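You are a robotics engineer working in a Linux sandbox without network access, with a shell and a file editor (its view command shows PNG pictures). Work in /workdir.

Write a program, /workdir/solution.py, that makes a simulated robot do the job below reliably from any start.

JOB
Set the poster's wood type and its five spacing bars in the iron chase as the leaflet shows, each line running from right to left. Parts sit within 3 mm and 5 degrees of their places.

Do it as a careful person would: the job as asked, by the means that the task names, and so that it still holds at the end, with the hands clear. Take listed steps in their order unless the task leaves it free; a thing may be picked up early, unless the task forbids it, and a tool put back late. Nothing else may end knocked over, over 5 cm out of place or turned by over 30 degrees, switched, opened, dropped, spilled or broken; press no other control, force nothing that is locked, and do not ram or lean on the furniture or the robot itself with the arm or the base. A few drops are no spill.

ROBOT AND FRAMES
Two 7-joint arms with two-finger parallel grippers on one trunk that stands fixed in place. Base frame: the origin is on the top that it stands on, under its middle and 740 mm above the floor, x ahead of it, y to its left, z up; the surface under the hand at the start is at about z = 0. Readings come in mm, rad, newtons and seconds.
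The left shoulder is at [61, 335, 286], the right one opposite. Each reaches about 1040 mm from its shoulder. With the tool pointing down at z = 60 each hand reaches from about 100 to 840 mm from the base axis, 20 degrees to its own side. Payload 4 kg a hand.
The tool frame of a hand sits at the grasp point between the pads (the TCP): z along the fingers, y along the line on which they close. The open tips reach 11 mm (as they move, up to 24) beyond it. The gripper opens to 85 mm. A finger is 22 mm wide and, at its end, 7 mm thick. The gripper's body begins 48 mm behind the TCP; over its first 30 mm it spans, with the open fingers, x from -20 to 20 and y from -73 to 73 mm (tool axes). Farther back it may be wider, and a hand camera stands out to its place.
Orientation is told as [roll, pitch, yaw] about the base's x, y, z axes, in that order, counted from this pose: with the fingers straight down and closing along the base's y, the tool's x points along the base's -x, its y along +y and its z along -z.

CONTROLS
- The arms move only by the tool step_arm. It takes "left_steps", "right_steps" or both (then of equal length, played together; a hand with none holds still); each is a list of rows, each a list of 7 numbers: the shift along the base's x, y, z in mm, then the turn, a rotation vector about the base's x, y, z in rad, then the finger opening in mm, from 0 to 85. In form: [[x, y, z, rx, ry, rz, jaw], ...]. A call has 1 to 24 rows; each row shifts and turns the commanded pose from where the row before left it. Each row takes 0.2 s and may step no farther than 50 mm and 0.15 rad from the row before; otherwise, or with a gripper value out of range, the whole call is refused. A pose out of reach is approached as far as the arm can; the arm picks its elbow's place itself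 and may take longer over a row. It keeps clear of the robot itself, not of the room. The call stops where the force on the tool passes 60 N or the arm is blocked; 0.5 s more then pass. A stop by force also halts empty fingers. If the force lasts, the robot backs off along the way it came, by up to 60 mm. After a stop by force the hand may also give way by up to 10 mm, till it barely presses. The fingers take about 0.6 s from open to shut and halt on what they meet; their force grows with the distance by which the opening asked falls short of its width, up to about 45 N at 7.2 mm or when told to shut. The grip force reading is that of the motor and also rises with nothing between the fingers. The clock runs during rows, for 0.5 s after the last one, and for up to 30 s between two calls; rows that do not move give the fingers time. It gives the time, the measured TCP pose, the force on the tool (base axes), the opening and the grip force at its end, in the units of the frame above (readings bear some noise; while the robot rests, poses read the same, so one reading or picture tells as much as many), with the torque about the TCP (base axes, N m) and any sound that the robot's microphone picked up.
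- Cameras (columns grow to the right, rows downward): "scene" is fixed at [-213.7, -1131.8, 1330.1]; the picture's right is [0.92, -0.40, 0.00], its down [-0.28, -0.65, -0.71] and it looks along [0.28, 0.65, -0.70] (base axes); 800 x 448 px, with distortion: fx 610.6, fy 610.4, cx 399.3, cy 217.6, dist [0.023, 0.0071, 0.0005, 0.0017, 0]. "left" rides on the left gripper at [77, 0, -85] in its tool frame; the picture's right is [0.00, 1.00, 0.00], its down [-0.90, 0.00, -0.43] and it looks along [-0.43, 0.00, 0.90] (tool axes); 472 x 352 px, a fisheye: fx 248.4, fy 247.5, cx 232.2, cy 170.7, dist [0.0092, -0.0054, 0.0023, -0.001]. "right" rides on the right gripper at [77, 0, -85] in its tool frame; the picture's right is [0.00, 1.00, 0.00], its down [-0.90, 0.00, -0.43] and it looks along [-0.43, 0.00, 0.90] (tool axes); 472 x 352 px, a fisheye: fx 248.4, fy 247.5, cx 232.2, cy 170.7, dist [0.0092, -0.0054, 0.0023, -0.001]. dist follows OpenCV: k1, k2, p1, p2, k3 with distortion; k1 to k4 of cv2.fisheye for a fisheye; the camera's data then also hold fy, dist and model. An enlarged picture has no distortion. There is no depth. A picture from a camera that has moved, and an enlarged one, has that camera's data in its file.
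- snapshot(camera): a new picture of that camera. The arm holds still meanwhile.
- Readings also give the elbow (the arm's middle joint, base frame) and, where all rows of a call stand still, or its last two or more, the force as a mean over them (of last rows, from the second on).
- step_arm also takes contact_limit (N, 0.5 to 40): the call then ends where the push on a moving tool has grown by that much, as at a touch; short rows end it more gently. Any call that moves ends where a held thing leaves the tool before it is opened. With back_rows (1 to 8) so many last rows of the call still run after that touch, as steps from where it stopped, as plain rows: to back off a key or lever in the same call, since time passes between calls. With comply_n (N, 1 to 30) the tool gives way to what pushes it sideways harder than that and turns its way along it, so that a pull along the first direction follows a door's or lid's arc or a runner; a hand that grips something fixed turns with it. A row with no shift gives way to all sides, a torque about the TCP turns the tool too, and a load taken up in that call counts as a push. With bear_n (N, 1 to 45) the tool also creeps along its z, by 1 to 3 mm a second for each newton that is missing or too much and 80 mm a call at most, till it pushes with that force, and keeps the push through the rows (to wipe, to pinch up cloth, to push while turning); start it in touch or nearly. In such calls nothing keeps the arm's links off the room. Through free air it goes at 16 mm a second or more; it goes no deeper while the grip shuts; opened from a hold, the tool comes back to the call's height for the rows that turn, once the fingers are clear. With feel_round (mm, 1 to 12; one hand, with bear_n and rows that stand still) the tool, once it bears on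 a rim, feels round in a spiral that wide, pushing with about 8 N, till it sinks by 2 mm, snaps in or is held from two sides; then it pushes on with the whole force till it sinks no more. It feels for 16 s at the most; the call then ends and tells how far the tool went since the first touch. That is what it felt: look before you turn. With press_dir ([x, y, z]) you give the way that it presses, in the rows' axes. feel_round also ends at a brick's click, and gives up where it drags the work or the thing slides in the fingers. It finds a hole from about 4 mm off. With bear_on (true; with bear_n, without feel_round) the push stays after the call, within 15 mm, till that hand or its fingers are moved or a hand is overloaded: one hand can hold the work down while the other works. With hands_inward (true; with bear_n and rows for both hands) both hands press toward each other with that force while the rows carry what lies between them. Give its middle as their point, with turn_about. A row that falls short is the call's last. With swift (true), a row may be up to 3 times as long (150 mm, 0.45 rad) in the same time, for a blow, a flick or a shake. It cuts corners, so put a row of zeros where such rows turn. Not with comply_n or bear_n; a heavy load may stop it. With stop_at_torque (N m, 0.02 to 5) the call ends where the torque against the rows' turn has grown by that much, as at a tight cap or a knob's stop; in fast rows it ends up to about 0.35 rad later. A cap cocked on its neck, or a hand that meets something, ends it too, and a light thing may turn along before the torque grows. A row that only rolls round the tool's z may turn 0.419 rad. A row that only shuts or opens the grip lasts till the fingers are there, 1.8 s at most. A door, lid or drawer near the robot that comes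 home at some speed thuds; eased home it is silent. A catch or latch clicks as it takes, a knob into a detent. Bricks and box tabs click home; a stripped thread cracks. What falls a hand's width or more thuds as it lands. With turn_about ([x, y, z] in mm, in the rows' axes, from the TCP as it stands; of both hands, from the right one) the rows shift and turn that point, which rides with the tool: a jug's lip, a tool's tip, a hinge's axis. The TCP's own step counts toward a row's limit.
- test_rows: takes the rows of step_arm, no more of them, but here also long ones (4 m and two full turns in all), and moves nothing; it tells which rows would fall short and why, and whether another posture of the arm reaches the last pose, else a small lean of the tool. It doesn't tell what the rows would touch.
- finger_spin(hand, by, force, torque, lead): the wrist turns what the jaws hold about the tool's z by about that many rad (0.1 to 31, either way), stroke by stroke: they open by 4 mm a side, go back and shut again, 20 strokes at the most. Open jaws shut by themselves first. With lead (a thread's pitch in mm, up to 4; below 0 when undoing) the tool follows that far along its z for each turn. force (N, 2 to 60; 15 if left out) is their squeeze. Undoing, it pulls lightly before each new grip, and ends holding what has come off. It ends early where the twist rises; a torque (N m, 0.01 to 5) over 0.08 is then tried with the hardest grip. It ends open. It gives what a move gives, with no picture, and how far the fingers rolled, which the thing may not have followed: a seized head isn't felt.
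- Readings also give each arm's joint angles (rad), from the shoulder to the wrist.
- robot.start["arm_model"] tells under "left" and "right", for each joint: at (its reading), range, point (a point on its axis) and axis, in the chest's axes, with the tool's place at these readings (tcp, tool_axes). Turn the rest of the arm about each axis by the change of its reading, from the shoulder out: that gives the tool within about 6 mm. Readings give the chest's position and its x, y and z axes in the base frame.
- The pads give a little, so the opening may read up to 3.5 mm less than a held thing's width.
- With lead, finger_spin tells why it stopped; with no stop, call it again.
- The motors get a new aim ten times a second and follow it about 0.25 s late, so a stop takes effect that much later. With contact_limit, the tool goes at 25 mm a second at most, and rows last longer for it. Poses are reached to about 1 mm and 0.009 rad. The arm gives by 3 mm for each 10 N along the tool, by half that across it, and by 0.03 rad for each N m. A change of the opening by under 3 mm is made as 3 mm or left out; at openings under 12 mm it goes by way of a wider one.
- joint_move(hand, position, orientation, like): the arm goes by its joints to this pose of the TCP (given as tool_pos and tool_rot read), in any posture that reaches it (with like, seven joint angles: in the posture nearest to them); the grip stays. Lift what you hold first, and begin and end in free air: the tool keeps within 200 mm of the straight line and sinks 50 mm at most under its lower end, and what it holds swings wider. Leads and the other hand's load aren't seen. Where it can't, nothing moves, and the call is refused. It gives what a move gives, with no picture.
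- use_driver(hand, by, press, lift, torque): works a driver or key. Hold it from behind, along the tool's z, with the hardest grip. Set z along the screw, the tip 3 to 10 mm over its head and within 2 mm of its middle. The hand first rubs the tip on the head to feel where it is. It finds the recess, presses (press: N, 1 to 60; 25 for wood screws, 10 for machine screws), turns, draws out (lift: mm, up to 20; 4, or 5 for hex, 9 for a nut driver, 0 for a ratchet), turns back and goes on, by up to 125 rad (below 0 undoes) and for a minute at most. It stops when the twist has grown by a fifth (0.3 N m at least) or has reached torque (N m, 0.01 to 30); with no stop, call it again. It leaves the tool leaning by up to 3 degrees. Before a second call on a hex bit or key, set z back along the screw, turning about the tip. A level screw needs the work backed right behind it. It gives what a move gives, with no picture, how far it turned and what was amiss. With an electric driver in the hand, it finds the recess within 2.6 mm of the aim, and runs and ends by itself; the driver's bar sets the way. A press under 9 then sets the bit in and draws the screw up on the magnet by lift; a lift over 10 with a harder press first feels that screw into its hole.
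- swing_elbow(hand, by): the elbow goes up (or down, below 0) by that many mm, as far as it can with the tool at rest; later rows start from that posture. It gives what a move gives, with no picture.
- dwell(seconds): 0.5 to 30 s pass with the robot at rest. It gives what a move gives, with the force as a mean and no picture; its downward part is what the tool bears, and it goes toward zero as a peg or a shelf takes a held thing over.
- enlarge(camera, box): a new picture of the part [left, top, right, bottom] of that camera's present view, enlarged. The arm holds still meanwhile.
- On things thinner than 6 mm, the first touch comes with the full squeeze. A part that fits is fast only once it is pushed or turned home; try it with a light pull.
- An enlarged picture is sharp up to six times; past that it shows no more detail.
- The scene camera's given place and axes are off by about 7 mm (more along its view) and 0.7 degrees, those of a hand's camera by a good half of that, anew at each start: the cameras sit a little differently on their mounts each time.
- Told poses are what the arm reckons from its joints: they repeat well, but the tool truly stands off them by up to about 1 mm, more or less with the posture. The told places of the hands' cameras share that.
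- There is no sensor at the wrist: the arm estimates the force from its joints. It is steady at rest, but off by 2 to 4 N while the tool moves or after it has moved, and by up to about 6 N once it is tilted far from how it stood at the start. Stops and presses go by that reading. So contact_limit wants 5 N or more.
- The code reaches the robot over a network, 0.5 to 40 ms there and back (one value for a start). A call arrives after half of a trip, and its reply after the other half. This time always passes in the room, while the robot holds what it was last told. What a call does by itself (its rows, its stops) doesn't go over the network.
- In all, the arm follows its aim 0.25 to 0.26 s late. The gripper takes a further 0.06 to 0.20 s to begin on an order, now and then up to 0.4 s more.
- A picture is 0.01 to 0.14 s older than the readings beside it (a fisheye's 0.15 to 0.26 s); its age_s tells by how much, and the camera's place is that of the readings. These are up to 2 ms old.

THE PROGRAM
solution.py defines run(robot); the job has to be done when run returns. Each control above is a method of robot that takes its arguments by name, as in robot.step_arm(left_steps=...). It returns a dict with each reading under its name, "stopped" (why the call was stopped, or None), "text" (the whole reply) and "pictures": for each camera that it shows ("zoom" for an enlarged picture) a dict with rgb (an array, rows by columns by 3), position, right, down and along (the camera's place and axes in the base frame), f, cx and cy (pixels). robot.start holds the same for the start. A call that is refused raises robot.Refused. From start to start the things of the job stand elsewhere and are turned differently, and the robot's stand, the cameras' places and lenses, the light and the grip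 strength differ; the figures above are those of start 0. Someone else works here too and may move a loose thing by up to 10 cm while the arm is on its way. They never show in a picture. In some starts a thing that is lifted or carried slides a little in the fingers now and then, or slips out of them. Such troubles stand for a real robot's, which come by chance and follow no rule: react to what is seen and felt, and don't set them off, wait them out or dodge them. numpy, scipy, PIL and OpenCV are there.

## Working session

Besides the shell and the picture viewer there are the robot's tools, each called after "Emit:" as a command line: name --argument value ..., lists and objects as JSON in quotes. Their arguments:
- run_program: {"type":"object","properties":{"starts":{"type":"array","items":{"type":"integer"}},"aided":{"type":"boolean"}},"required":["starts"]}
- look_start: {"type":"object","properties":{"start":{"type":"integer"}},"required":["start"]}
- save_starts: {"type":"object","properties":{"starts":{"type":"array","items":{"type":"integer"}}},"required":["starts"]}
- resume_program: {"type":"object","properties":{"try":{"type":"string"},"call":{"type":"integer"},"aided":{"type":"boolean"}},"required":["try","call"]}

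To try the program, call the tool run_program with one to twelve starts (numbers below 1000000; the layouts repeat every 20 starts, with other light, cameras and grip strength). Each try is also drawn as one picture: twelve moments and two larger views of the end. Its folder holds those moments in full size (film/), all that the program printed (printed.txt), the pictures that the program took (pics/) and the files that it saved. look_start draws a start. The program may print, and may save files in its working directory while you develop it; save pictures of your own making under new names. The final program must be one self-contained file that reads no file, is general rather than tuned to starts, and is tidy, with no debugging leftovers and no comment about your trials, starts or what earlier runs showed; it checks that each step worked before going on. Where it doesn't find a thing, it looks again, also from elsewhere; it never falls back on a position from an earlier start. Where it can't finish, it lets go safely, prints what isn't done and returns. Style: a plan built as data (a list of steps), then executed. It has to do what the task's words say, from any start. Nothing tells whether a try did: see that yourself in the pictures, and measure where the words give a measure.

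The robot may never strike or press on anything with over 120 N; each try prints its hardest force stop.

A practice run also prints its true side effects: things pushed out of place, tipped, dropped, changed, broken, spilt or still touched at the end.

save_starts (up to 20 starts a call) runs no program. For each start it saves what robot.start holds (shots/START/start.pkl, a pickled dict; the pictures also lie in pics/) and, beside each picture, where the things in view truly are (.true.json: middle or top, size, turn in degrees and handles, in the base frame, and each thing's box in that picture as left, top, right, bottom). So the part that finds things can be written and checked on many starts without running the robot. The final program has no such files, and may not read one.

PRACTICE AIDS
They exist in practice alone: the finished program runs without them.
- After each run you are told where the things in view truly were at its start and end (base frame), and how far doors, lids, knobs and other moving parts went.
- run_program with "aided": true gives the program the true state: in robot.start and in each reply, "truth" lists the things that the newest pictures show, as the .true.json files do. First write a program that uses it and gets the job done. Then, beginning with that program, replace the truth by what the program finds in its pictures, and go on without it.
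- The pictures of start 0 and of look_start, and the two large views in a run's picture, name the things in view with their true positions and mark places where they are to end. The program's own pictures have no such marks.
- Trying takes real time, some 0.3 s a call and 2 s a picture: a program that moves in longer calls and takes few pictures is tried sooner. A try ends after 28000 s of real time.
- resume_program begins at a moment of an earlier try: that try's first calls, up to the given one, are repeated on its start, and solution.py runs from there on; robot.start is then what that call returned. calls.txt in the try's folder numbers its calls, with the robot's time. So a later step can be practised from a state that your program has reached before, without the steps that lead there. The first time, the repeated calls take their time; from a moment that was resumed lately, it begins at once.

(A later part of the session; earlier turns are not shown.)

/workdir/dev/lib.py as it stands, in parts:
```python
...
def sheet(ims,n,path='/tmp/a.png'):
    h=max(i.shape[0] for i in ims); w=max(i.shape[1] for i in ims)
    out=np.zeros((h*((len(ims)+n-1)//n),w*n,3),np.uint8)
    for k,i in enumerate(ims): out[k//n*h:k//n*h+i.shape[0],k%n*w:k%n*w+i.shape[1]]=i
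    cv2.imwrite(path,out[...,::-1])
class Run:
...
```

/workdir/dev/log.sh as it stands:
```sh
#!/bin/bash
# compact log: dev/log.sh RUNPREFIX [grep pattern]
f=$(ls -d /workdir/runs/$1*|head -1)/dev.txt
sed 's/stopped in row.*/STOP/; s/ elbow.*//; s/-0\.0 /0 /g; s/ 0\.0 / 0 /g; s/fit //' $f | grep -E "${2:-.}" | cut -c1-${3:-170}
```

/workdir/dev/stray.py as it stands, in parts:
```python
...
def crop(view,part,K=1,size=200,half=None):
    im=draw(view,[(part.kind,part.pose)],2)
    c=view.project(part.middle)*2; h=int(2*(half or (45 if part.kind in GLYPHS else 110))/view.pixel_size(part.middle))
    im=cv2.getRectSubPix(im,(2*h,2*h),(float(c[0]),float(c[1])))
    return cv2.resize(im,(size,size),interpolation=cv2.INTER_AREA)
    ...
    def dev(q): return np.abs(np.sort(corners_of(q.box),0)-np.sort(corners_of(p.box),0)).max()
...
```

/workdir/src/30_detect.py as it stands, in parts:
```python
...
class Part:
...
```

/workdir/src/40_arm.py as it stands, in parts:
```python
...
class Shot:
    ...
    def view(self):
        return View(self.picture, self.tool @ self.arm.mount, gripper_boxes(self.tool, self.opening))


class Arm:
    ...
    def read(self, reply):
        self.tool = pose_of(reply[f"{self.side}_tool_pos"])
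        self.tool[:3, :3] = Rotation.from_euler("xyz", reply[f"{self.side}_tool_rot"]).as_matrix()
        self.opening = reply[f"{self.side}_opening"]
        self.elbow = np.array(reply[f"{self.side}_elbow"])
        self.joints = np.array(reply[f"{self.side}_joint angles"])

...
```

Emit:
run_program --starts '[2,8]'

```text
start 2: the program ran to its end; ended at 1996 s after 1223 calls; force stops 0; side effects: none; picture: runs/027_start2/film.png
truly, at the start (base frame, mm): iron type chase middle [260.0, 128.0, 23.0], turned -90.0 degrees; short spacing bar middle [285.0, 296.0, 20.0], turned -90.0 degrees; short spacing bar middle [285.0, -152.0, 20.0], turned -90.0 degrees; long spacing bar middle [385.0, 128.0, 20.0], turned -90.0 degrees; long spacing bar middle [433.0, 128.0, 20.0], turned -90.0 degrees; long spacing bar middle [180.0, -272.0, 20.0], turned -90.0 degrees; letter a block middle [250.0, -285.0, 24.0], turned -90.0 degrees; letter t block middle [327.0, 431.0, 24.0], turned -90.0 degrees; letter e block middle [327.0, 363.0, 24.0], turned -90.0 degrees; letter l block middle [250.0, -217.0, 24.0], turned -90.0 degrees; letter i block middle [404.0, -285.0, 24.0], turned -90.0 degrees; letter e block middle [250.0, 431.0, 24.0], turned -90.0 degrees; letter r block middle [250.0, 363.0, 24.0], turned -90.0 degrees; letter o block middle [327.0, -217.0, 24.0], turned -90.0 degrees; letter u block middle [404.0, 363.0, 24.0], turned -90.0 degrees; letter v block middle [250.0, -353.0, 24.0], turned -90.0 degrees
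truly, at the end (base frame, mm): iron type chase middle [260.0, 128.0, 23.0], turned -90.0 degrees; short spacing bar middle [260.0, 228.0, 25.0], turned -90.0 degrees; short spacing bar middle [260.0, 27.0, 25.0], turned -90.0 degrees; long spacing bar middle [322.0, 128.0, 25.0], turned -90.0 degrees; long spacing bar middle [198.0, 128.0, 25.0], turned -90.0 degrees; long spacing bar middle [261.0, 127.0, 25.0], turned -90.0 degrees; letter a block middle [291.0, 53.0, 29.0], turned -90.0 degrees; letter t block middle [291.0, 83.0, 29.0], turned -90.0 degrees; letter e block middle [291.0, 110.0, 29.0], turned -90.0 degrees; letter l block middle [291.0, 136.0, 29.0], turned -90.0 degrees; letter i block middle [291.0, 157.0, 29.0], turned -90.0 degrees; letter e block middle [230.0, 137.0, 29.0], turned -90.0 degrees; letter r block middle [230.0, 165.0, 29.0], turned -90.0 degrees; letter o block middle [230.0, 50.0, 29.0], turned -90.0 degrees; letter u block middle [229.0, 79.0, 29.0], turned -90.0 degrees; letter v block middle [230.0, 109.0, 29.0], turned -90.0 degrees
short bar at (100, 0): the short bar slipped out of the fingers
short bar at (100, 0): the short bar slipped out of the fingers
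short bar at (-100, 0): the short bar slipped out of the fingers
long bar at (0, -61): the long bar slipped out of the fingers
long bar at (0, -61): the long bar slipped out of the fingers
long bar at (0, -61): not found: L
T at (44, 31): the T slipped out of the fingers
L at (-8, 31): the L slipped out of the fingers
L at (-8, 31): the L slipped out of the fingers
L at (-8, 31): the fingers didn't close on the L as planned
I at (-29, 31): the I slipped out of the fingers
O at (77, -31): the O slipped out of the fingers
All parts are set.

start 8: the program ran to its end; ended at 3483 s after 2099 calls; force stops 0; side effects: none; picture: runs/027_start8/film.png
truly, at the start (base frame, mm): iron type chase middle [260.0, 128.0, 23.0], turned -90.0 degrees; short spacing bar middle [285.0, 296.0, 20.0], turned -90.0 degrees; short spacing bar middle [285.0, -152.0, 20.0], turned -90.0 degrees; long spacing bar middle [385.0, 128.0, 20.0], turned -90.0 degrees; long spacing bar middle [433.0, 128.0, 20.0], turned -90.0 degrees; long spacing bar middle [180.0, -272.0, 20.0], turned -90.0 degrees; letter a block middle [250.0, -285.0, 24.0], turned -90.0 degrees; letter t block middle [327.0, 431.0, 24.0], turned -90.0 degrees; letter e block middle [327.0, 363.0, 24.0], turned -90.0 degrees; letter l block middle [250.0, -217.0, 24.0], turned -90.0 degrees; letter i block middle [404.0, -285.0, 24.0], turned -90.0 degrees; letter e block middle [250.0, 431.0, 24.0], turned -90.0 degrees; letter r block middle [250.0, 363.0, 24.0], turned -90.0 degrees; letter o block middle [327.0, -217.0, 24.0], turned -90.0 degrees; letter u block middle [404.0, 363.0, 24.0], turned -90.0 degrees; letter v block middle [250.0, -353.0, 24.0], turned -90.0 degrees
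truly, at the end (base frame, mm): iron type chase middle [260.0, 128.0, 23.0], turned -90.0 degrees; short spacing bar middle [260.0, 228.0, 25.0], turned -90.0 degrees; short spacing bar middle [260.0, 27.0, 25.0], turned -90.0 degrees; long spacing bar middle [322.0, 128.0, 25.0], turned -90.0 degrees; long spacing bar middle [198.0, 128.0, 25.0], turned -90.0 degrees; long spacing bar middle [261.0, 127.0, 25.0], turned -90.0 degrees; letter a block middle [291.0, 52.0, 29.0], turned -90.0 degrees; letter t block middle [291.0, 83.0, 29.0], turned -90.0 degrees; letter e block middle [291.0, 109.0, 29.0], turned -90.0 degrees; letter l block middle [291.0, 135.0, 29.0], turned -90.0 degrees; letter i block middle [291.0, 155.0, 29.0], turned -90.0 degrees; letter e block middle [230.0, 140.0, 29.0], turned -88.0 degrees; letter r block middle [291.0, 204.0, 29.0], turned -90.0 degrees; letter o block middle [229.0, 51.0, 29.0], turned -90.0 degrees; letter u block middle [230.0, 81.0, 29.0], turned -90.0 degrees; letter v block middle [229.0, 110.0, 29.0], turned -90.0 degrees
long bar at (0, 61): the long bar slipped out of the fingers
A at (75, 31): the A slipped out of the fingers
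I at (-29, 31): the I slipped out of the fingers
R at (-78, 31): the R slipped out of the fingers
R at (-78, 31): the R slipped out of the fingers
R at (-78, 31): the left arm didn't get there: it fell short
R at (-78, 31): not found: R
R at (-78, 31): not found: R
O at (77, -31): the O slipped out of the fingers
O at (77, -31): the O slipped out of the fingers
R at (-38, -31): no R is in view
R at (-38, -31): no R is in view
R at (-38, -31): no R is in view
R at (-38, -31): no R is in view
R at (-38, -31): no R is in view
R at (-38, -31): the fingers didn't close on the R as planned
R at (-38, -31): not found: R
R at (-38, -31): not found: R
R at (-38, -31): the fingers didn't close on the R as planned
R at (-38, -31): not found: R
R at (-38, -31): not found: R
R at (-38, -31): the fingers didn't close on the R as planned
Not done: R at (-38, -31), T at (-66, -31), ! at (-86, -31)
```

```bash
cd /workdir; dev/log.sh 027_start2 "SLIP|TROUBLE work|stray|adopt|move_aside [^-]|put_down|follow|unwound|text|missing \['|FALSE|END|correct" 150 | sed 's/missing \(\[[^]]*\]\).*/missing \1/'
```

```text
   SLIP short bar at [272.9 -54.0 83.5 | 0 0.4 179.6]
   TROUBLE work_on the short bar slipped out of the fingers
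   SLIP short bar at [284.9 -133.7 85.2 | 0 0.4 -179.1]
   TROUBLE work_on the short bar slipped out of the fingers
   SLIP short bar at [262.3 211.6 61.4 | 4.0 0.8 179.9]
   TROUBLE work_on the short bar slipped out of the fingers
   parts 17 missing ['short bar']
   stray short bar views 4 last shot 51 rating 1.23 [257.6 211.3 26.0 | 2.2 8.4 90.7] tilt 8
t=347 c=171 adopt short bar[257.6 211.3 26.0 | 2.2 8.4 90.7]
t=347 c=171 move_aside short bar[257.6 211.3 26.0 | -8.3 2.1 -89.0]
t=361 c=176 put_down right[-0.3 -6.1 29.7 | 12.0 11.9 -89.4] [300.0 -100.0 12.2 | 0 0.0 -90.0]
   SLIP long bar at [215.7 127.0 44.5 | -0.1 -0.1 -89.7]
   TROUBLE work_on the long bar slipped out of the fingers
   text 270 ['heard: thud']
   parts 15 missing ['long bar', '!']
   stray ! views 4 last shot 83 rating 1.06 [231.4 53.9 42.6 | 0.7 104.8 -6.1] tilt 105
   stray long bar views 4 last shot 83 rating 1.31 [246.1 122.4 25.7 | -4.5 3.3 86.2] tilt 5
t=580 c=295 adopt long bar[246.1 122.4 25.7 | -4.5 3.3 86.2]
   stray ! views 4 last shot 87 rating 0.78 [170.7 224.1 27.6 | 174.5 -0.5 -42.7] tilt 152
   can't follow right [145.7 237.5 160.6 | -3.2 -5.1 -63.8] [145.7 237.5 160.6 | -3.2 -5.1 -63.8] ['right hand would fall short: row 1, 2 (row 1: the 
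   can't follow right [195.3 227.7 160.6 | -6.9 -2.6 -138.2] [195.3 227.7 160.6 | -6.9 -2.6 -138.2] ['right hand would fall short: row 1, 2, 3, 4 (row
   can't follow right [199.1 177.3 160.6 | 7.4 -2.2 147.0] [199.1 177.3 160.6 | 7.4 -2.2 147.0] ['right hand would fall short: row 2, 3, 4, 5, 6 (row 
   can't follow right [132.0 260.0 160.6 | 0.8 -5.7 16.8] [132.0 260.0 160.6 | 0.8 -5.7 16.8] ["right hand would fall short: row 1 (row 1: the arm wou
   can't follow right [153.3 309.4 160.6 | -3.2 -5.1 -63.3] [153.3 309.4 160.6 | -3.2 -5.1 -63.3] ['right hand would fall short: row 1, 2 (row 1: the 
   can't follow right [203.0 300.0 160.6 | -6.9 -2.7 -137.7] [203.0 300.0 160.6 | -6.9 -2.7 -137.7] ['right hand would fall short: row 1, 2, 3, 4 (row
   can't follow right [207.3 249.6 160.6 | 7.4 -2.1 147.5] [207.3 249.6 160.6 | 7.4 -2.1 147.5] ['right hand would fall short: row 1, 2, 3, 4, 5, 6 (r
t=622 c=307 move_aside long bar[246.1 122.4 25.7 | -3.4 -4.6 -93.6]
t=633 c=312 put_down right[4.6 0.4 27.1 | -0.4 13.7 0.1] [400.0 200.0 11.8 | 0 0.0 -90.0]
   SLIP long bar at [215.8 127.0 46.7 | -0.4 0 -89.9]
   TROUBLE work_on the long bar slipped out of the fingers
   parts 15 missing ['long bar', 'L']
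   stray L views 4 last shot 110 rating 0.81 [209.1 118.6 36.7 | 150.1 2.2 96.1] tilt 115
   stray long bar views 4 last shot 110 rating 1.23 [215.9 127.5 18.0 | 0.7 0.1 90.0] tilt 1
t=755 c=377 adopt long bar[215.9 127.5 18.0 | 0.7 0.1 90.0]
   stray L views 4 last shot 114 rating 0.67 [312.5 55.4 54.3 | -108.5 84.6 27.8] tilt 134
   stray L views 4 last shot 118 rating 0.73 [320.9 -189.9 32.4 | 125.7 -125.4 -0.1] tilt 178
   stray L views 4 last shot 122 rating 0.71 [31.5 54.0 29.4 | -45.9 119.8 -0.9] tilt 128
t=892 c=429 correct long bar at (0, -61)
   SLIP T at [288.6 85.2 67.2 | 0.1 -0.2 -90.0]
   TROUBLE work_on the T slipped out of the fingers
   parts 13 missing ['T']
   stray T views 4 last shot 150 rating 1.07 [290.3 85.3 17.8 | 1.4 0.2 -90.0] tilt 1
t=1031 c=499 adopt T[290.3 85.3 17.8 | 1.4 0.2 -90.0]
   SLIP L at [264.5 -87.1 84.9 | -0.3 0.1 90.1]
   TROUBLE work_on the L slipped out of the fingers
t=1154 c=575 correct L at (-8, 31)
t=1156 c=578 move_aside L[291.0 138.8 17.2 | 0 0 -89.7]
   SLIP L at [290.5 138.4 90.7 | 0 0.0 90.3]
   TROUBLE move_aside the L slipped out of the fingers
   TROUBLE work_on the L slipped out of the fingers
   parts 11 missing ['L']
   stray L views 4 last shot 181 rating 1.12 [288.5 142.7 17.4 | -0.3 -0.5 -94.0] tilt 0
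t=1244 c=616 adopt L[288.5 142.7 17.4 | -0.3 -0.5 -94.0]
t=1244 c=616 move_aside L[288.5 142.7 17.4 | -0.3 -0.5 -94.0]
   TROUBLE move_aside the fingers didn't close on the L as planned
   TROUBLE work_on the fingers didn't close on the L as planned
   parts 11 missing ['L']
   stray L views 4 last shot 192 rating 1.14 [288.1 143.2 17.6 | -1.4 0.5 -93.7] tilt 1
t=1331 c=652 adopt L[288.1 143.2 17.6 | -1.4 0.5 -93.7]
t=1331 c=652 move_aside L[288.1 143.2 17.6 | -1.4 0.5 -93.7]
t=1348 c=657 put_down right[0.5 0.7 41.3 | 0 0.9 0.0] [260.0 -120.0 12.2 | 0 0 -90.0]
   TROUBLE work_on the I slipped out of the fingers
   TROUBLE work_on the O slipped out of the fingers
t=1742 c=899 move_aside V[249.5 -352.6 11.2 | 0 0 -90.0]
t=1756 c=907 put_down left[-3.9 0.1 29.1 | 0.5 0 179.8] [280.0 -140.0 11.9 | 0 0.0 -89.9]
t=1794 c=935 move_aside E[250.4 430.6 11.2 | 0 0 -89.9]
t=1811 c=943 put_down left[-10.9 0.1 30.7 | 12.1 0.4 -179.5] [300.0 -140.0 11.9 | 0 0.0 -90.0]
t=1852 c=971 move_aside R[250.5 362.5 11.7 | 0 0 -90.3]
t=1863 c=978 put_down left[-0.2 6.7 30.9 | -6.4 -7.0 -90.2] [280.0 -140.0 11.9 | 0 0.0 -90.0]
t=1936 c=1031 move_aside ![404.9 430.3 12.3 | 0 0.0 -90.3]
t=1947 c=1038 put_down right[9.2 -0.2 30.4 | -0.2 25.5 -0.1] [300.0 -280.0 11.9 | 0 0.0 -89.9]
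END t=1994 calls=1067 real=1937
```

```bash
cd /workdir && dev/log.sh 027_start8 "SLIP|TROUBLE work|stray|adopt|move_aside [^-]|put_down|follow|unwound|text|missing \['|FALSE|END|correct| take R" 190 | sed 's/missing \(\[[^]]*\]\).*/missing \1/' | head -90
```

```text
   TROUBLE work_on the long bar slipped out of the fingers
   parts 16 missing ['long bar']
   stray long bar views 4 last shot 38 rating 1.14 [312.1 128.1 18.1 | 1.1 0.9 87.8] tilt 1
t=256 c=137 adopt long bar[312.1 128.1 18.1 | 1.1 0.9 87.8]
t=256 c=137 correct long bar at (0, 61)
   SLIP A at [273.9 -80.5 84.7 | -0.8 0.5 90.0]
   TROUBLE work_on the A slipped out of the fingers
   SLIP I at [290.8 160.5 57.1 | 0.3 0.7 -90.0]
   TROUBLE work_on the I slipped out of the fingers
   parts 10 missing ['I']
   stray I views 4 last shot 88 rating 1.02 [290.0 157.0 18.0 | -2.0 1.2 90.1] tilt 2
t=591 c=337 adopt I[290.0 157.0 18.0 | -2.0 1.2 90.1]
t=622 c=360 take R[326.4 -352.7 11.4 | 0 0.0 -89.8] right[0.0 0 34.4 | 0 0.0 0.0]
   take R shot 94 q1.00 [0.4 0.5 1.1 | 0 0 -0.1]
   SLIP R at [289.9 205.6 85.1 | 0.2 0 -90.0]
   TROUBLE work_on the R slipped out of the fingers
   parts 8 missing ['R']
   stray R views 4 last shot 106 rating 1.06 [287.9 213.9 32.5 | 68.8 69.7 -68.8] tilt 90
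t=706 c=399 adopt R[287.9 213.9 32.5 | 68.8 69.7 -68.8]
t=706 c=399 move_aside R[287.9 213.9 32.5 | 68.8 69.7 -68.8]
t=706 c=399 take R[287.9 213.9 32.5 | 68.8 69.7 -68.8] right[-23.2 0 10.5 | 127.4 0 -127.2]
t=723 c=404 put_down right[-23.0 -0.7 10.6 | 127.4 -0.2 -126.9] [280.0 -88.0 26.1 | 69.2 69.3 -69.2]
   parts 8 missing ['R']
   stray R views 4 last shot 117 rating 1.14 [278.8 -87.5 26.3 | 67.9 69.4 -70.4] tilt 89
t=789 c=437 adopt R[278.8 -87.5 26.3 | 67.9 69.4 -70.4]
t=789 c=437 move_aside R[278.8 -87.5 26.3 | 67.9 69.4 -70.4]
t=789 c=437 take R[278.8 -87.5 26.3 | 67.9 69.4 -70.4] left[-21.6 0 25.8 | 82.6 0 -159.9]
t=806 c=442 put_down left[-21.9 -0.1 26.0 | -82.6 0.1 159.8] [360.0 -120.0 11.7 | 0 0.0 -89.9]
   SLIP R at [360.0 -97.7 41.5 | -42.6 42.6 82.5]
   TROUBLE put_down the R slipped out of the fingers
   TROUBLE move_aside the R slipped out of the fingers
   TROUBLE work_on the R slipped out of the fingers
   unwound left [ 1.302  0.689  0.59   1.489  2.726 -1.086 -2.194] -> [ 0.328  0.347  0.871  1.621  2.868 -1.299 -0.983]
   text 449 ['heard: thud']
   text 452 ['left hand out of reach, approached as far as the arm can: row 1 (row 1: joint 6, 7 at its end (1 is at the shoulder); short by 15.0 mm and 0.017 rad)']
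   text 453 ['left hand out of reach, approached as far as the arm can: row 1 (row 1: joint 6, 7 at its end (1 is at the shoulder); short by 13.0 mm and 0.017 rad)']
   text 457 ['left hand out of reach, approached as far as the arm can: row 4 (row 4: joint 6, 7 at its end (1 is at the shoulder); short by 35.0 mm and 0 rad)']
   text 458 ['left hand out of reach, approached as far as the arm can: row 1 (row 1: joint 6, 7 at its end (1 is at the shoulder); short by 8.0 mm and 0 rad)']
   unwound left [ 0.761  1.388  2.224  2.269  2.161 -1.92  -3.018] -> [ 0.166  0.312  0.628  1.607 -0.185  1.285 -2.648]
   parts 8 missing ['R']
   stray R views 4 last shot 129 rating 0.70 [459.0 -236.0 29.6 | -126.0 -20.4 -49.5] tilt 120
   stray R views 4 last shot 133 rating 0.78 [515.1 -193.4 27.8 | 6.5 -124.3 -13.7] tilt 124
   stray R views 4 last shot 137 rating 0.74 [514.2 -191.4 28.9 | -0.3 -124.9 -8.6] tilt 125
   stray R views 4 last shot 141 rating 0.66 [323.0 -248.4 40.8 | 107.5 -108.9 36.5] tilt 145
   parts 8 missing ['R']
   stray R views 4 last shot 152 rating 0.61 [329.8 -198.4 62.5 | 100.6 -104.9 38.0] tilt 138
   stray R views 4 last shot 156 rating 0.72 [514.8 -187.0 29.5 | 3.7 -125.6 -10.8] tilt 125
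   stray R views 4 last shot 160 rating 0.74 [515.8 -171.2 31.4 | 6.3 -125.7 -12.1] tilt 125
   can't follow left [152.9 -210.6 160.8 | 3.2 -5.1 64.1] [152.9 -210.6 160.8 | 3.2 -5.1 64.1] ['left hand would fall short: row 2 (row 2: the arm would meet the other arm; short by 12.0 mm 
   stray R views 3 last shot 163 rating 0.81 [187.7 -79.0 31.6 | 62.1 -41.1 -100.7] tilt 64
   parts 8 missing ['R']
   stray R views 4 last shot 174 rating 0.67 [320.0 -235.9 51.2 | -101.8 64.0 -97.3] tilt 99
   stray R views 4 last shot 178 rating 0.83 [515.1 -188.2 29.3 | 3.4 -125.4 -11.5] tilt 125
   can't follow left [152.9 -206.6 160.8 | 3.2 -5.1 64.2] [152.9 -206.6 160.8 | 3.2 -5.1 64.2] ['left hand would fall short: row 2 (row 2: the arm would meet the other arm; short by 10.0 mm 
   stray R views 3 last shot 181 rating 0.78 [171.3 -164.5 44.8 | -86.5 88.6 -55.5] tilt 115
   stray R views 4 last shot 185 rating 0.76 [514.8 -181.1 30.0 | 1.6 -125.1 -9.8] tilt 125
t=1277 c=629 move_aside R[250.0 362.5 12.7 | 0 0.0 -89.9]
t=1277 c=629 take R[250.0 362.5 12.7 | 0 0.0 -89.9] right[2.9 0 29.8 | 0 8.6 0.0]
   take R shot 186 q0.96 [-0.1 -0.1 -0.1 | 0 0.0 0.0]
t=1296 c=637 put_down right[2.4 0.1 30.0 | 0 8.7 -0.2] [320.0 -80.0 12.4 | 0 0.0 -89.9]
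t=1306 c=641 take R[320.0 -80.0 12.4 | 0 0.0 -89.9] right[0.0 0 34.4 | 0 0.0 0.0]
   take R shot 188 q1.00 [0.1 -0.3 -0.1 | 0 0 -0.3]
   SLIP O at [229.3 53.4 63.0 | 0.4 0 -90.3]
   TROUBLE work_on the O slipped out of the fingers
   parts 5 missing ['R', 'O']
   stray O views 4 last shot 212 rating 1.11 [230.0 53.3 17.6 | 0.2 -0.2 -89.7] tilt 0
   stray R views 4 last shot 212 rating 0.84 [229.4 53.8 38.1 | 126.2 -127.1 0.2] tilt 179
t=1480 c=741 adopt O[230.0 53.3 17.6 | 0.2 -0.2 -89.7]
   stray R views 4 last shot 216 rating 0.69 [266.6 120.1 52.5 | 62.2 16.2 166.0] tilt 42
   stray R views 4 last shot 220 rating 0.70 [304.0 -9.8 59.6 | -104.9 5.7 19.7] tilt 104
   stray R views 4 last shot 224 rating 0.69 [215.3 -10.5 38.1 | 89.9 94.2 -62.5] tilt 118
t=1578 c=773 correct O at (77, -31)
t=1589 c=776 move_aside O[230.0 53.3 17.6 | 0.2 -0.2 -89.7]
t=1604 c=782 put_down right[0.4 -0.6 39.6 | -0.2 0 -180.0] [360.0 -120.0 11.9 | 0 0.0 -89.9]
   parts 6 missing ['R']
   stray R views 4 last shot 236 rating 0.78 [513.2 -162.4 20.0 | 1.0 -96.0 -5.3] tilt 96
   stray R views 4 last shot 240 rating 0.72 [520.1 -180.0 31.0 | 15.1 -146.1 -19.7] tilt 145
   stray R views 4 last shot 244 rating 0.69 [511.3 -165.0 18.0 | -9.8 -85.4 5.1] tilt 86
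   SLIP O at [229.1 51.2 84.6 | 0.4 0 -89.8]
   TROUBLE work_on the O slipped out of the fingers
   parts 5 missing ['R', 'O']
   stray O views 4 last shot 257 rating 1.23 [255.4 15.5 34.1 | 0.1 0.1 90.5] tilt 0
   stray R views 4 last shot 257 rating 0.99 [255.2 15.5 54.2 | 127.1 -125.2 0.1] tilt 178
t=1810 c=876 adopt O[255.4 15.5 34.1 | 0.1 0.1 90.5]
   stray R views 4 last shot 261 rating 0.67 [286.4 26.9 78.7 | -14.1 113.1 -122.7] tilt 85
   stray R views 4 last shot 265 rating 0.70 [307.3 -11.8 41.1 | 107.7 10.3 8.5] tilt 108
   stray R views 4 last shot 269 rating 0.69 [230.6 23.7 81.4 | -99.6 1.0 -6.0] tilt 100
t=1883 c=903 move_aside O[255.4 15.5 34.1 | -0.1 0.1 -89.5]
t=1898 c=908 put_down right[-0.1 0.1 30.5 | 0 0.2 -0.0] [340.0 -140.0 11.8 | 0 0.0 -89.9]
   parts 6 missing ['R']
```

```bash
cd /workdir && grep -h "stopped in row" runs/024_start3/dev.txt | grep -v "touch" | cut -c1-260 | head -3; sed -n '/SLIP R at \[360/,/parts 8/p' runs/027_start8/dev.txt | cut -c1-200 | head -24; grep -n "joint_move" runs/027_start8/calls.txt; dev/log.sh 027_start8 "adopt R|rating (0.9|1\.)|didn't close" 130 | tail -9; grep -B6 -A3 "thud" runs/027_start2/dev.txt | cut -c1-170
```

```text
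   send 28 right [260.4 127.6 38.6 | -0.0 -0.2 -90.3] F [-0.4  0.4  1. ] open 45.1 stopped in row 15 (right hand): the force on the tool changed by as much as was asked; the commanded pose now 
   send 43 left [260.3 128.5 38.6 | -0.1 -0.1 -90.3] F [ 0.  -0.1  2.2] open 45.1 stopped in row 15 (left hand): the force on the tool changed by as much as was asked; the commanded pose now l
   send 390 left [279.5 -136.9 41.2 | 0.1 -0.1 90.2] F [0.8 1.3 2.5] open 45.1 stopped in row 10 (left hand): the force on the tool changed by as much as was asked; the commanded pose now l
   SLIP R at [360.0 -97.7 41.5 | -42.6 42.6 82.5]
   TROUBLE put_down the R slipped out of the fingers
   TROUBLE move_aside the R slipped out of the fingers
   TROUBLE work_on the R slipped out of the fingers
t=815 c=444 recover
   unwound left [ 1.302  0.689  0.59   1.489  2.726 -1.086 -2.194] -> [ 0.328  0.347  0.871  1.621  2.868 -1.299 -0.983]
t=826 c=448 survey
   text 449 ['heard: thud']
   text 452 ['left hand out of reach, approached as far as the arm can: row 1 (row 1: joint 6, 7 at its end (1 is at the shoulder); short by 15.0 mm and 0.017 rad)']
   text 453 ['left hand out of reach, approached as far as the arm can: row 1 (row 1: joint 6, 7 at its end (1 is at the shoulder); short by 13.0 mm and 0.017 rad)']
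   TROUBLE survey the left arm didn't get there: it fell short
t=834 c=453 recover
   text 457 ['left hand out of reach, approached as far as the arm can: row 4 (row 4: joint 6, 7 at its end (1 is at the shoulder); short by 35.0 mm and 0.0 rad)']
   text 458 ['left hand out of reach, approached as far as the arm can: row 1 (row 1: joint 6, 7 at its end (1 is at the shoulder); short by 8.0 mm and 0.0 rad)']
   unwound left [ 0.761  1.388  2.224  2.269  2.161 -1.92  -3.018] -> [ 0.166  0.312  0.628  1.607 -0.185  1.285 -2.648]
t=840 c=458 survey
t=876 c=473 inspect right
   fit fit_chase chase shot 125 q1.00 [-0.5 0.6 0.4 | -0.0 0.0 0.1]
   set: s(0.5,0.3,0.0) s(-0.2,0.1,-0.0) l(0.2,0.5,0.0) l(0.2,-0.2,-0.0) A(0.6,0.3,0.0) T(0.6,0.1,0.2) E(0.8,0.2,0.6) L(0.9,0.4,0.3) I(1.2,-0.2,0.0) E(1.1,-0.2,0.6) unseen []
   parts 8 missing ['R'] T(326,-285,12,-90) O(327,-218,12,91) U(403,363,12,-89) R(249,363,12,-90) E(250,430,12,-90) V(250,-354,12,-90) !(390,419,12,-76) long bar(180,-273,12,90)
517:517 851.5 s joint_move
   TROUBLE work_on the fingers didn't close on the R as planned
   stray R views 2 last shot 479 rating 0.93 [185.6 -198.8 24.4 | -92.8 -1.5 153.3] tilt 62
   stray R views 2 last shot 481 rating 0.92 [185.6 -205.3 25.1 | 95.0 -2.0 -152.7] tilt 64
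t=3385 c=1543 adopt R[185.6 -205.3 25.1 | 95.0 -2.0 -152.7]
   TROUBLE take the fingers didn't close on the R as planned
   TROUBLE move_aside the fingers didn't close on the R as planned
   TROUBLE work_on the fingers didn't close on the R as planned
   stray R views 2 last shot 490 rating 0.96 [186.1 -241.9 26.5 | -88.1 -10.2 143.6] tilt 63
t=3468 c=1576 adopt R[186.1 -241.9 26.5 | -88.1 -10.2 143.6]
   SLIP long bar at [215.7 127.0 44.5 | -0.1 -0.1 -89.7]
   TROUBLE seat the long bar slipped out of the fingers
   TROUBLE lower_bar the long bar slipped out of the fingers
   TROUBLE work_on the long bar slipped out of the fingers
t=523 c=268 recover
t=525 c=269 survey
   text 270 ['heard: thud']
t=547 c=284 inspect right
   fit fit_chase chase shot 79 q1.00 [-0.1 0.6 -0.6 | -0.1 0.1 0.1]
   set: s(0.4,0.1,0.1) s(-0.0,0.1,-0.1) l(0.1,0.4,0.0) unseen []
```

```bash
cd /workdir && python3 - <<'EOF'
exec(open('dev/stray.py').read())
R=Run('027_start2'); D=pickle.load(open(R.d+'/dev.pkl','rb'))
ims=[]
for first in (73,100):
    for i in range(first,first+6): ims.append(cv2.resize(R.view(i).rgb.astype(np.uint8),(260,260),interpolation=cv2.INTER_AREA))
    print([(R.shots[i]['side'],np.round(R.shots[i]['tool'][:3,3]).tolist()) for i in range(first,first+6)])
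R=Run('027_start8'); D=pickle.load(open(R.d+'/dev.pkl','rb'))
for s in [s for s in D['extra']['strays'] if s['kind']=='R' and s['rating']>0.9][-3:]:
    print(s['ids'],s['rating'],s['pose'][:3,3]); ims+=[crop(R.view(i),Part('R',s['pose']),size=260,half=70) for i in s['ids'][:2]]
sheet(ims,6)
EOF
```

```text
[('left', [329.0, 314.0, 203.0]), ('left', [350.0, 143.0, 201.0]), ('left', [350.0, -27.0, 201.0]), ('right', [350.0, -546.0, 204.0]), ('right', [330.0, -376.0, 206.0]), ('right', [330.0, -205.0, 207.0])]
[('left', [330.0, 434.0, 203.0]), ('left', [340.0, 263.0, 201.0]), ('left', [351.0, 93.0, 200.0]), ('right', [340.0, -426.0, 205.0]), ('right', [330.0, -256.0, 206.0]), ('right', [350.0, -86.0, 205.0])]
[478, 479] 0.9274023310258324 [ 185.55 -198.78   24.42]
[480, 481] 0.9174029093709859 [ 185.59 -205.26   25.11]
[489, 490] 0.9577433950821181 [ 186.13 -241.92   26.48]
```

View /tmp/a.png

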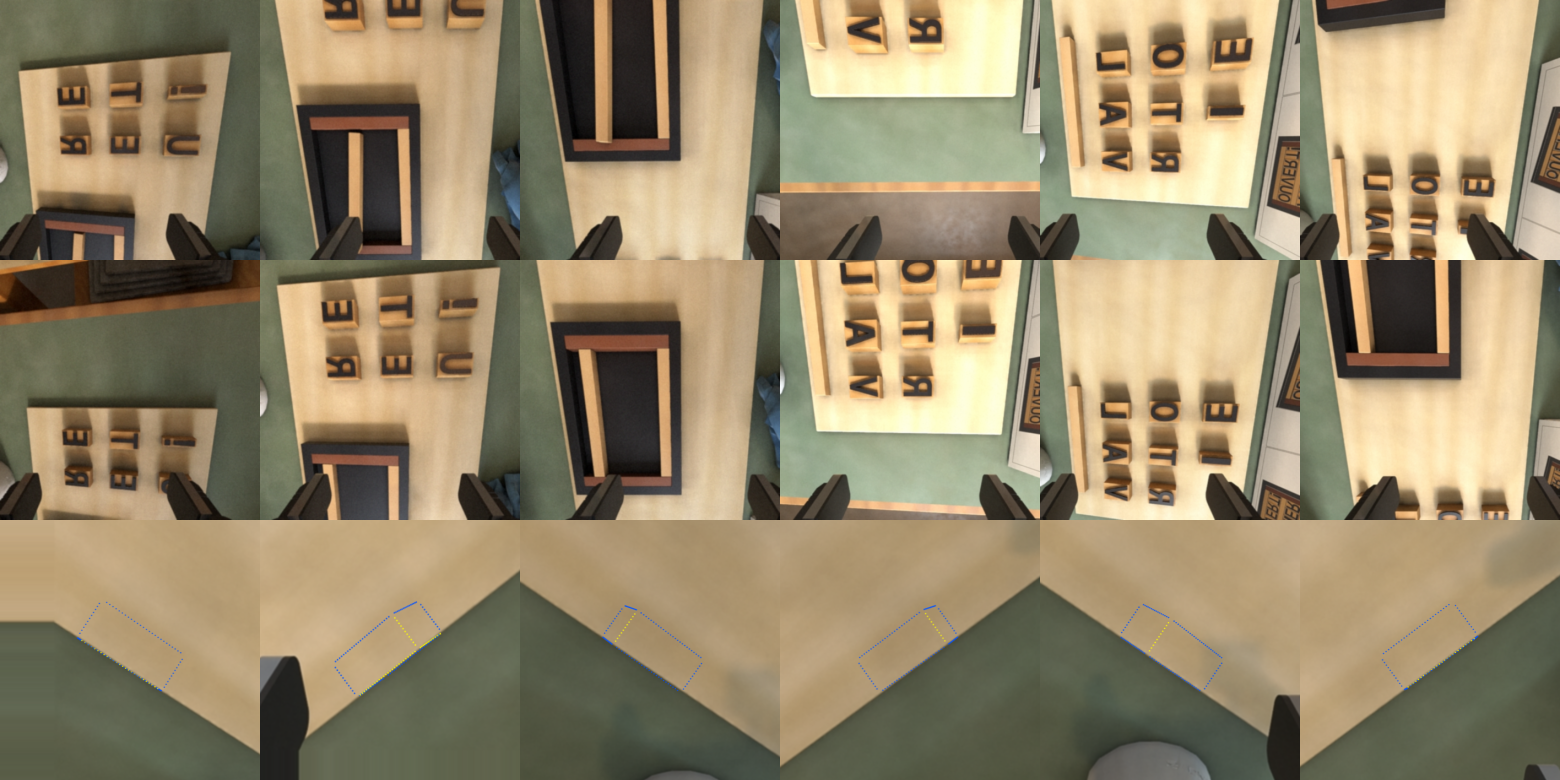

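```bash
cd /workdir && awk '$2>812 && $2<832' runs/027_start8/calls.txt; python3 - <<'EOF'
import pickle,numpy as np
s=pickle.load(open('shots/0/start.pkl','rb')); print(s['arm_model']['left']['range'])
import glob
np.set_printoptions(precision=2,suppress=True)
D=pickle.load(open('runs/027_start2/dev.pkl','rb')); J=np.array([s['joints'] for s in D['shots']]); print(J.min(0),J.max(0))
EOF
cat > solution.py <<'EOF'
def run(robot):
    s = robot.start
    print(s["left_tool_pos"], s["left_tool_rot"], s["left_joint angles"], s["left_opening"])
    like = [0.134, 0.229, 0.574, 1.632, -0.127, 1.318, -2.681]
    for pos, rot in (([434.8, 452.1, 305.5], [0, 0, 0]), (s["left_tool_pos"], s["left_tool_rot"]), ([434.8, 452.1, 305.5], [0, 0, -1.5]), ([500, 330, 305], [0, 0, -2.5])):
        try:
            r = robot.joint_move(hand="left", position=list(pos), orientation=list(rot), like=like)
            print("ok", r["left_joint angles"], r["stopped"]); break
        except robot.Refused as e:
            print("refused", pos, rot, str(e)[:400])
EOF
```

```text
500 813.3 s swing_elbow
501 815.0 s step_arm
502 816.9 s step_arm
503 820.8 s step_arm
504 821.6 s step_arm
505 825.5 s step_arm
506 830.9 s step_arm
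[[-3.05433, 3.05433], [-2.19911, 2.19911], [-3.05433, 3.05433], [0.03491, 2.53073], [-3.05433, 3.05433], [-2.04204, 2.04204], [-3.05433, 3.05433]]
[-1.19  0.19 -0.69  0.45 -0.55  0.21 -2.76] [1.55 1.31 0.77 2.5  0.63 1.53 2.5 ]
```

Emit:
resume_program --try "027_start8" --call 505

```text
start 8: the program ran to its end; ended at 826 s after 4 calls; force stops 0; side effects: wj type r14 is still touched; picture: runs/028_start8/film.png
truly, at the start (base frame, mm): iron type chase middle [260.0, 128.0, 23.0], turned -90.0 degrees; short spacing bar middle [285.0, 296.0, 20.0], turned -90.0 degrees; short spacing bar middle [285.0, -152.0, 20.0], turned -90.0 degrees; long spacing bar middle [385.0, 128.0, 20.0], turned -90.0 degrees; long spacing bar middle [433.0, 128.0, 20.0], turned -90.0 degrees; long spacing bar middle [180.0, -272.0, 20.0], turned -90.0 degrees; letter a block middle [250.0, -285.0, 24.0], turned -90.0 degrees; letter t block middle [327.0, 431.0, 24.0], turned -90.0 degrees; letter e block middle [327.0, 363.0, 24.0], turned -90.0 degrees; letter l block middle [250.0, -217.0, 24.0], turned -90.0 degrees; letter i block middle [404.0, -285.0, 24.0], turned -90.0 degrees; letter e block middle [250.0, 431.0, 24.0], turned -90.0 degrees; letter r block middle [250.0, 363.0, 24.0], turned -90.0 degrees; letter o block middle [327.0, -217.0, 24.0], turned -90.0 degrees; letter u block middle [404.0, 363.0, 24.0], turned -90.0 degrees; letter v block middle [250.0, -353.0, 24.0], turned -90.0 degrees
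truly, at the end (base frame, mm): iron type chase middle [260.0, 128.0, 23.0], turned -90.0 degrees; short spacing bar middle [260.0, 228.0, 25.0], turned -90.0 degrees; short spacing bar middle [260.0, 27.0, 25.0], turned -90.0 degrees; long spacing bar middle [322.0, 128.0, 25.0], turned -90.0 degrees; long spacing bar middle [198.0, 128.0, 25.0], turned -90.0 degrees; long spacing bar middle [180.0, -272.0, 20.0], turned -90.0 degrees; letter a block middle [291.0, 52.0, 29.0], turned -90.0 degrees; letter t block middle [291.0, 83.0, 29.0], turned -90.0 degrees; letter e block middle [291.0, 109.0, 29.0], turned -90.0 degrees; letter l block middle [291.0, 135.0, 29.0], turned -90.0 degrees; letter i block middle [291.0, 155.0, 29.0], turned -90.0 degrees; letter e block middle [250.0, 431.0, 24.0], turned -90.0 degrees; letter r block middle [250.0, 363.0, 24.0], turned -90.0 degrees; letter o block middle [327.0, -217.0, 24.0], turned -90.0 degrees; letter u block middle [404.0, 363.0, 24.0], turned -90.0 degrees; letter v block middle [250.0, -353.0, 24.0], turned -90.0 degrees
[458.0, 452.5, 284.8] [-0.002, 0.0, 1.569] [0.328, 0.347, 0.871, 1.621, 2.868, -1.299, -0.983] 46.4
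refused [434.8, 452.1, 305.5] [0, 0, 0] it found no way there; nothing moved
refused [458.0, 452.5, 284.8] [-0.002, 0.0, 1.569] it found no way there; nothing moved
refused [434.8, 452.1, 305.5] [0, 0, -1.5] it found no way there; nothing moved
refused [500, 330, 305] [0, 0, -2.5] it found no way there; nothing moved
```

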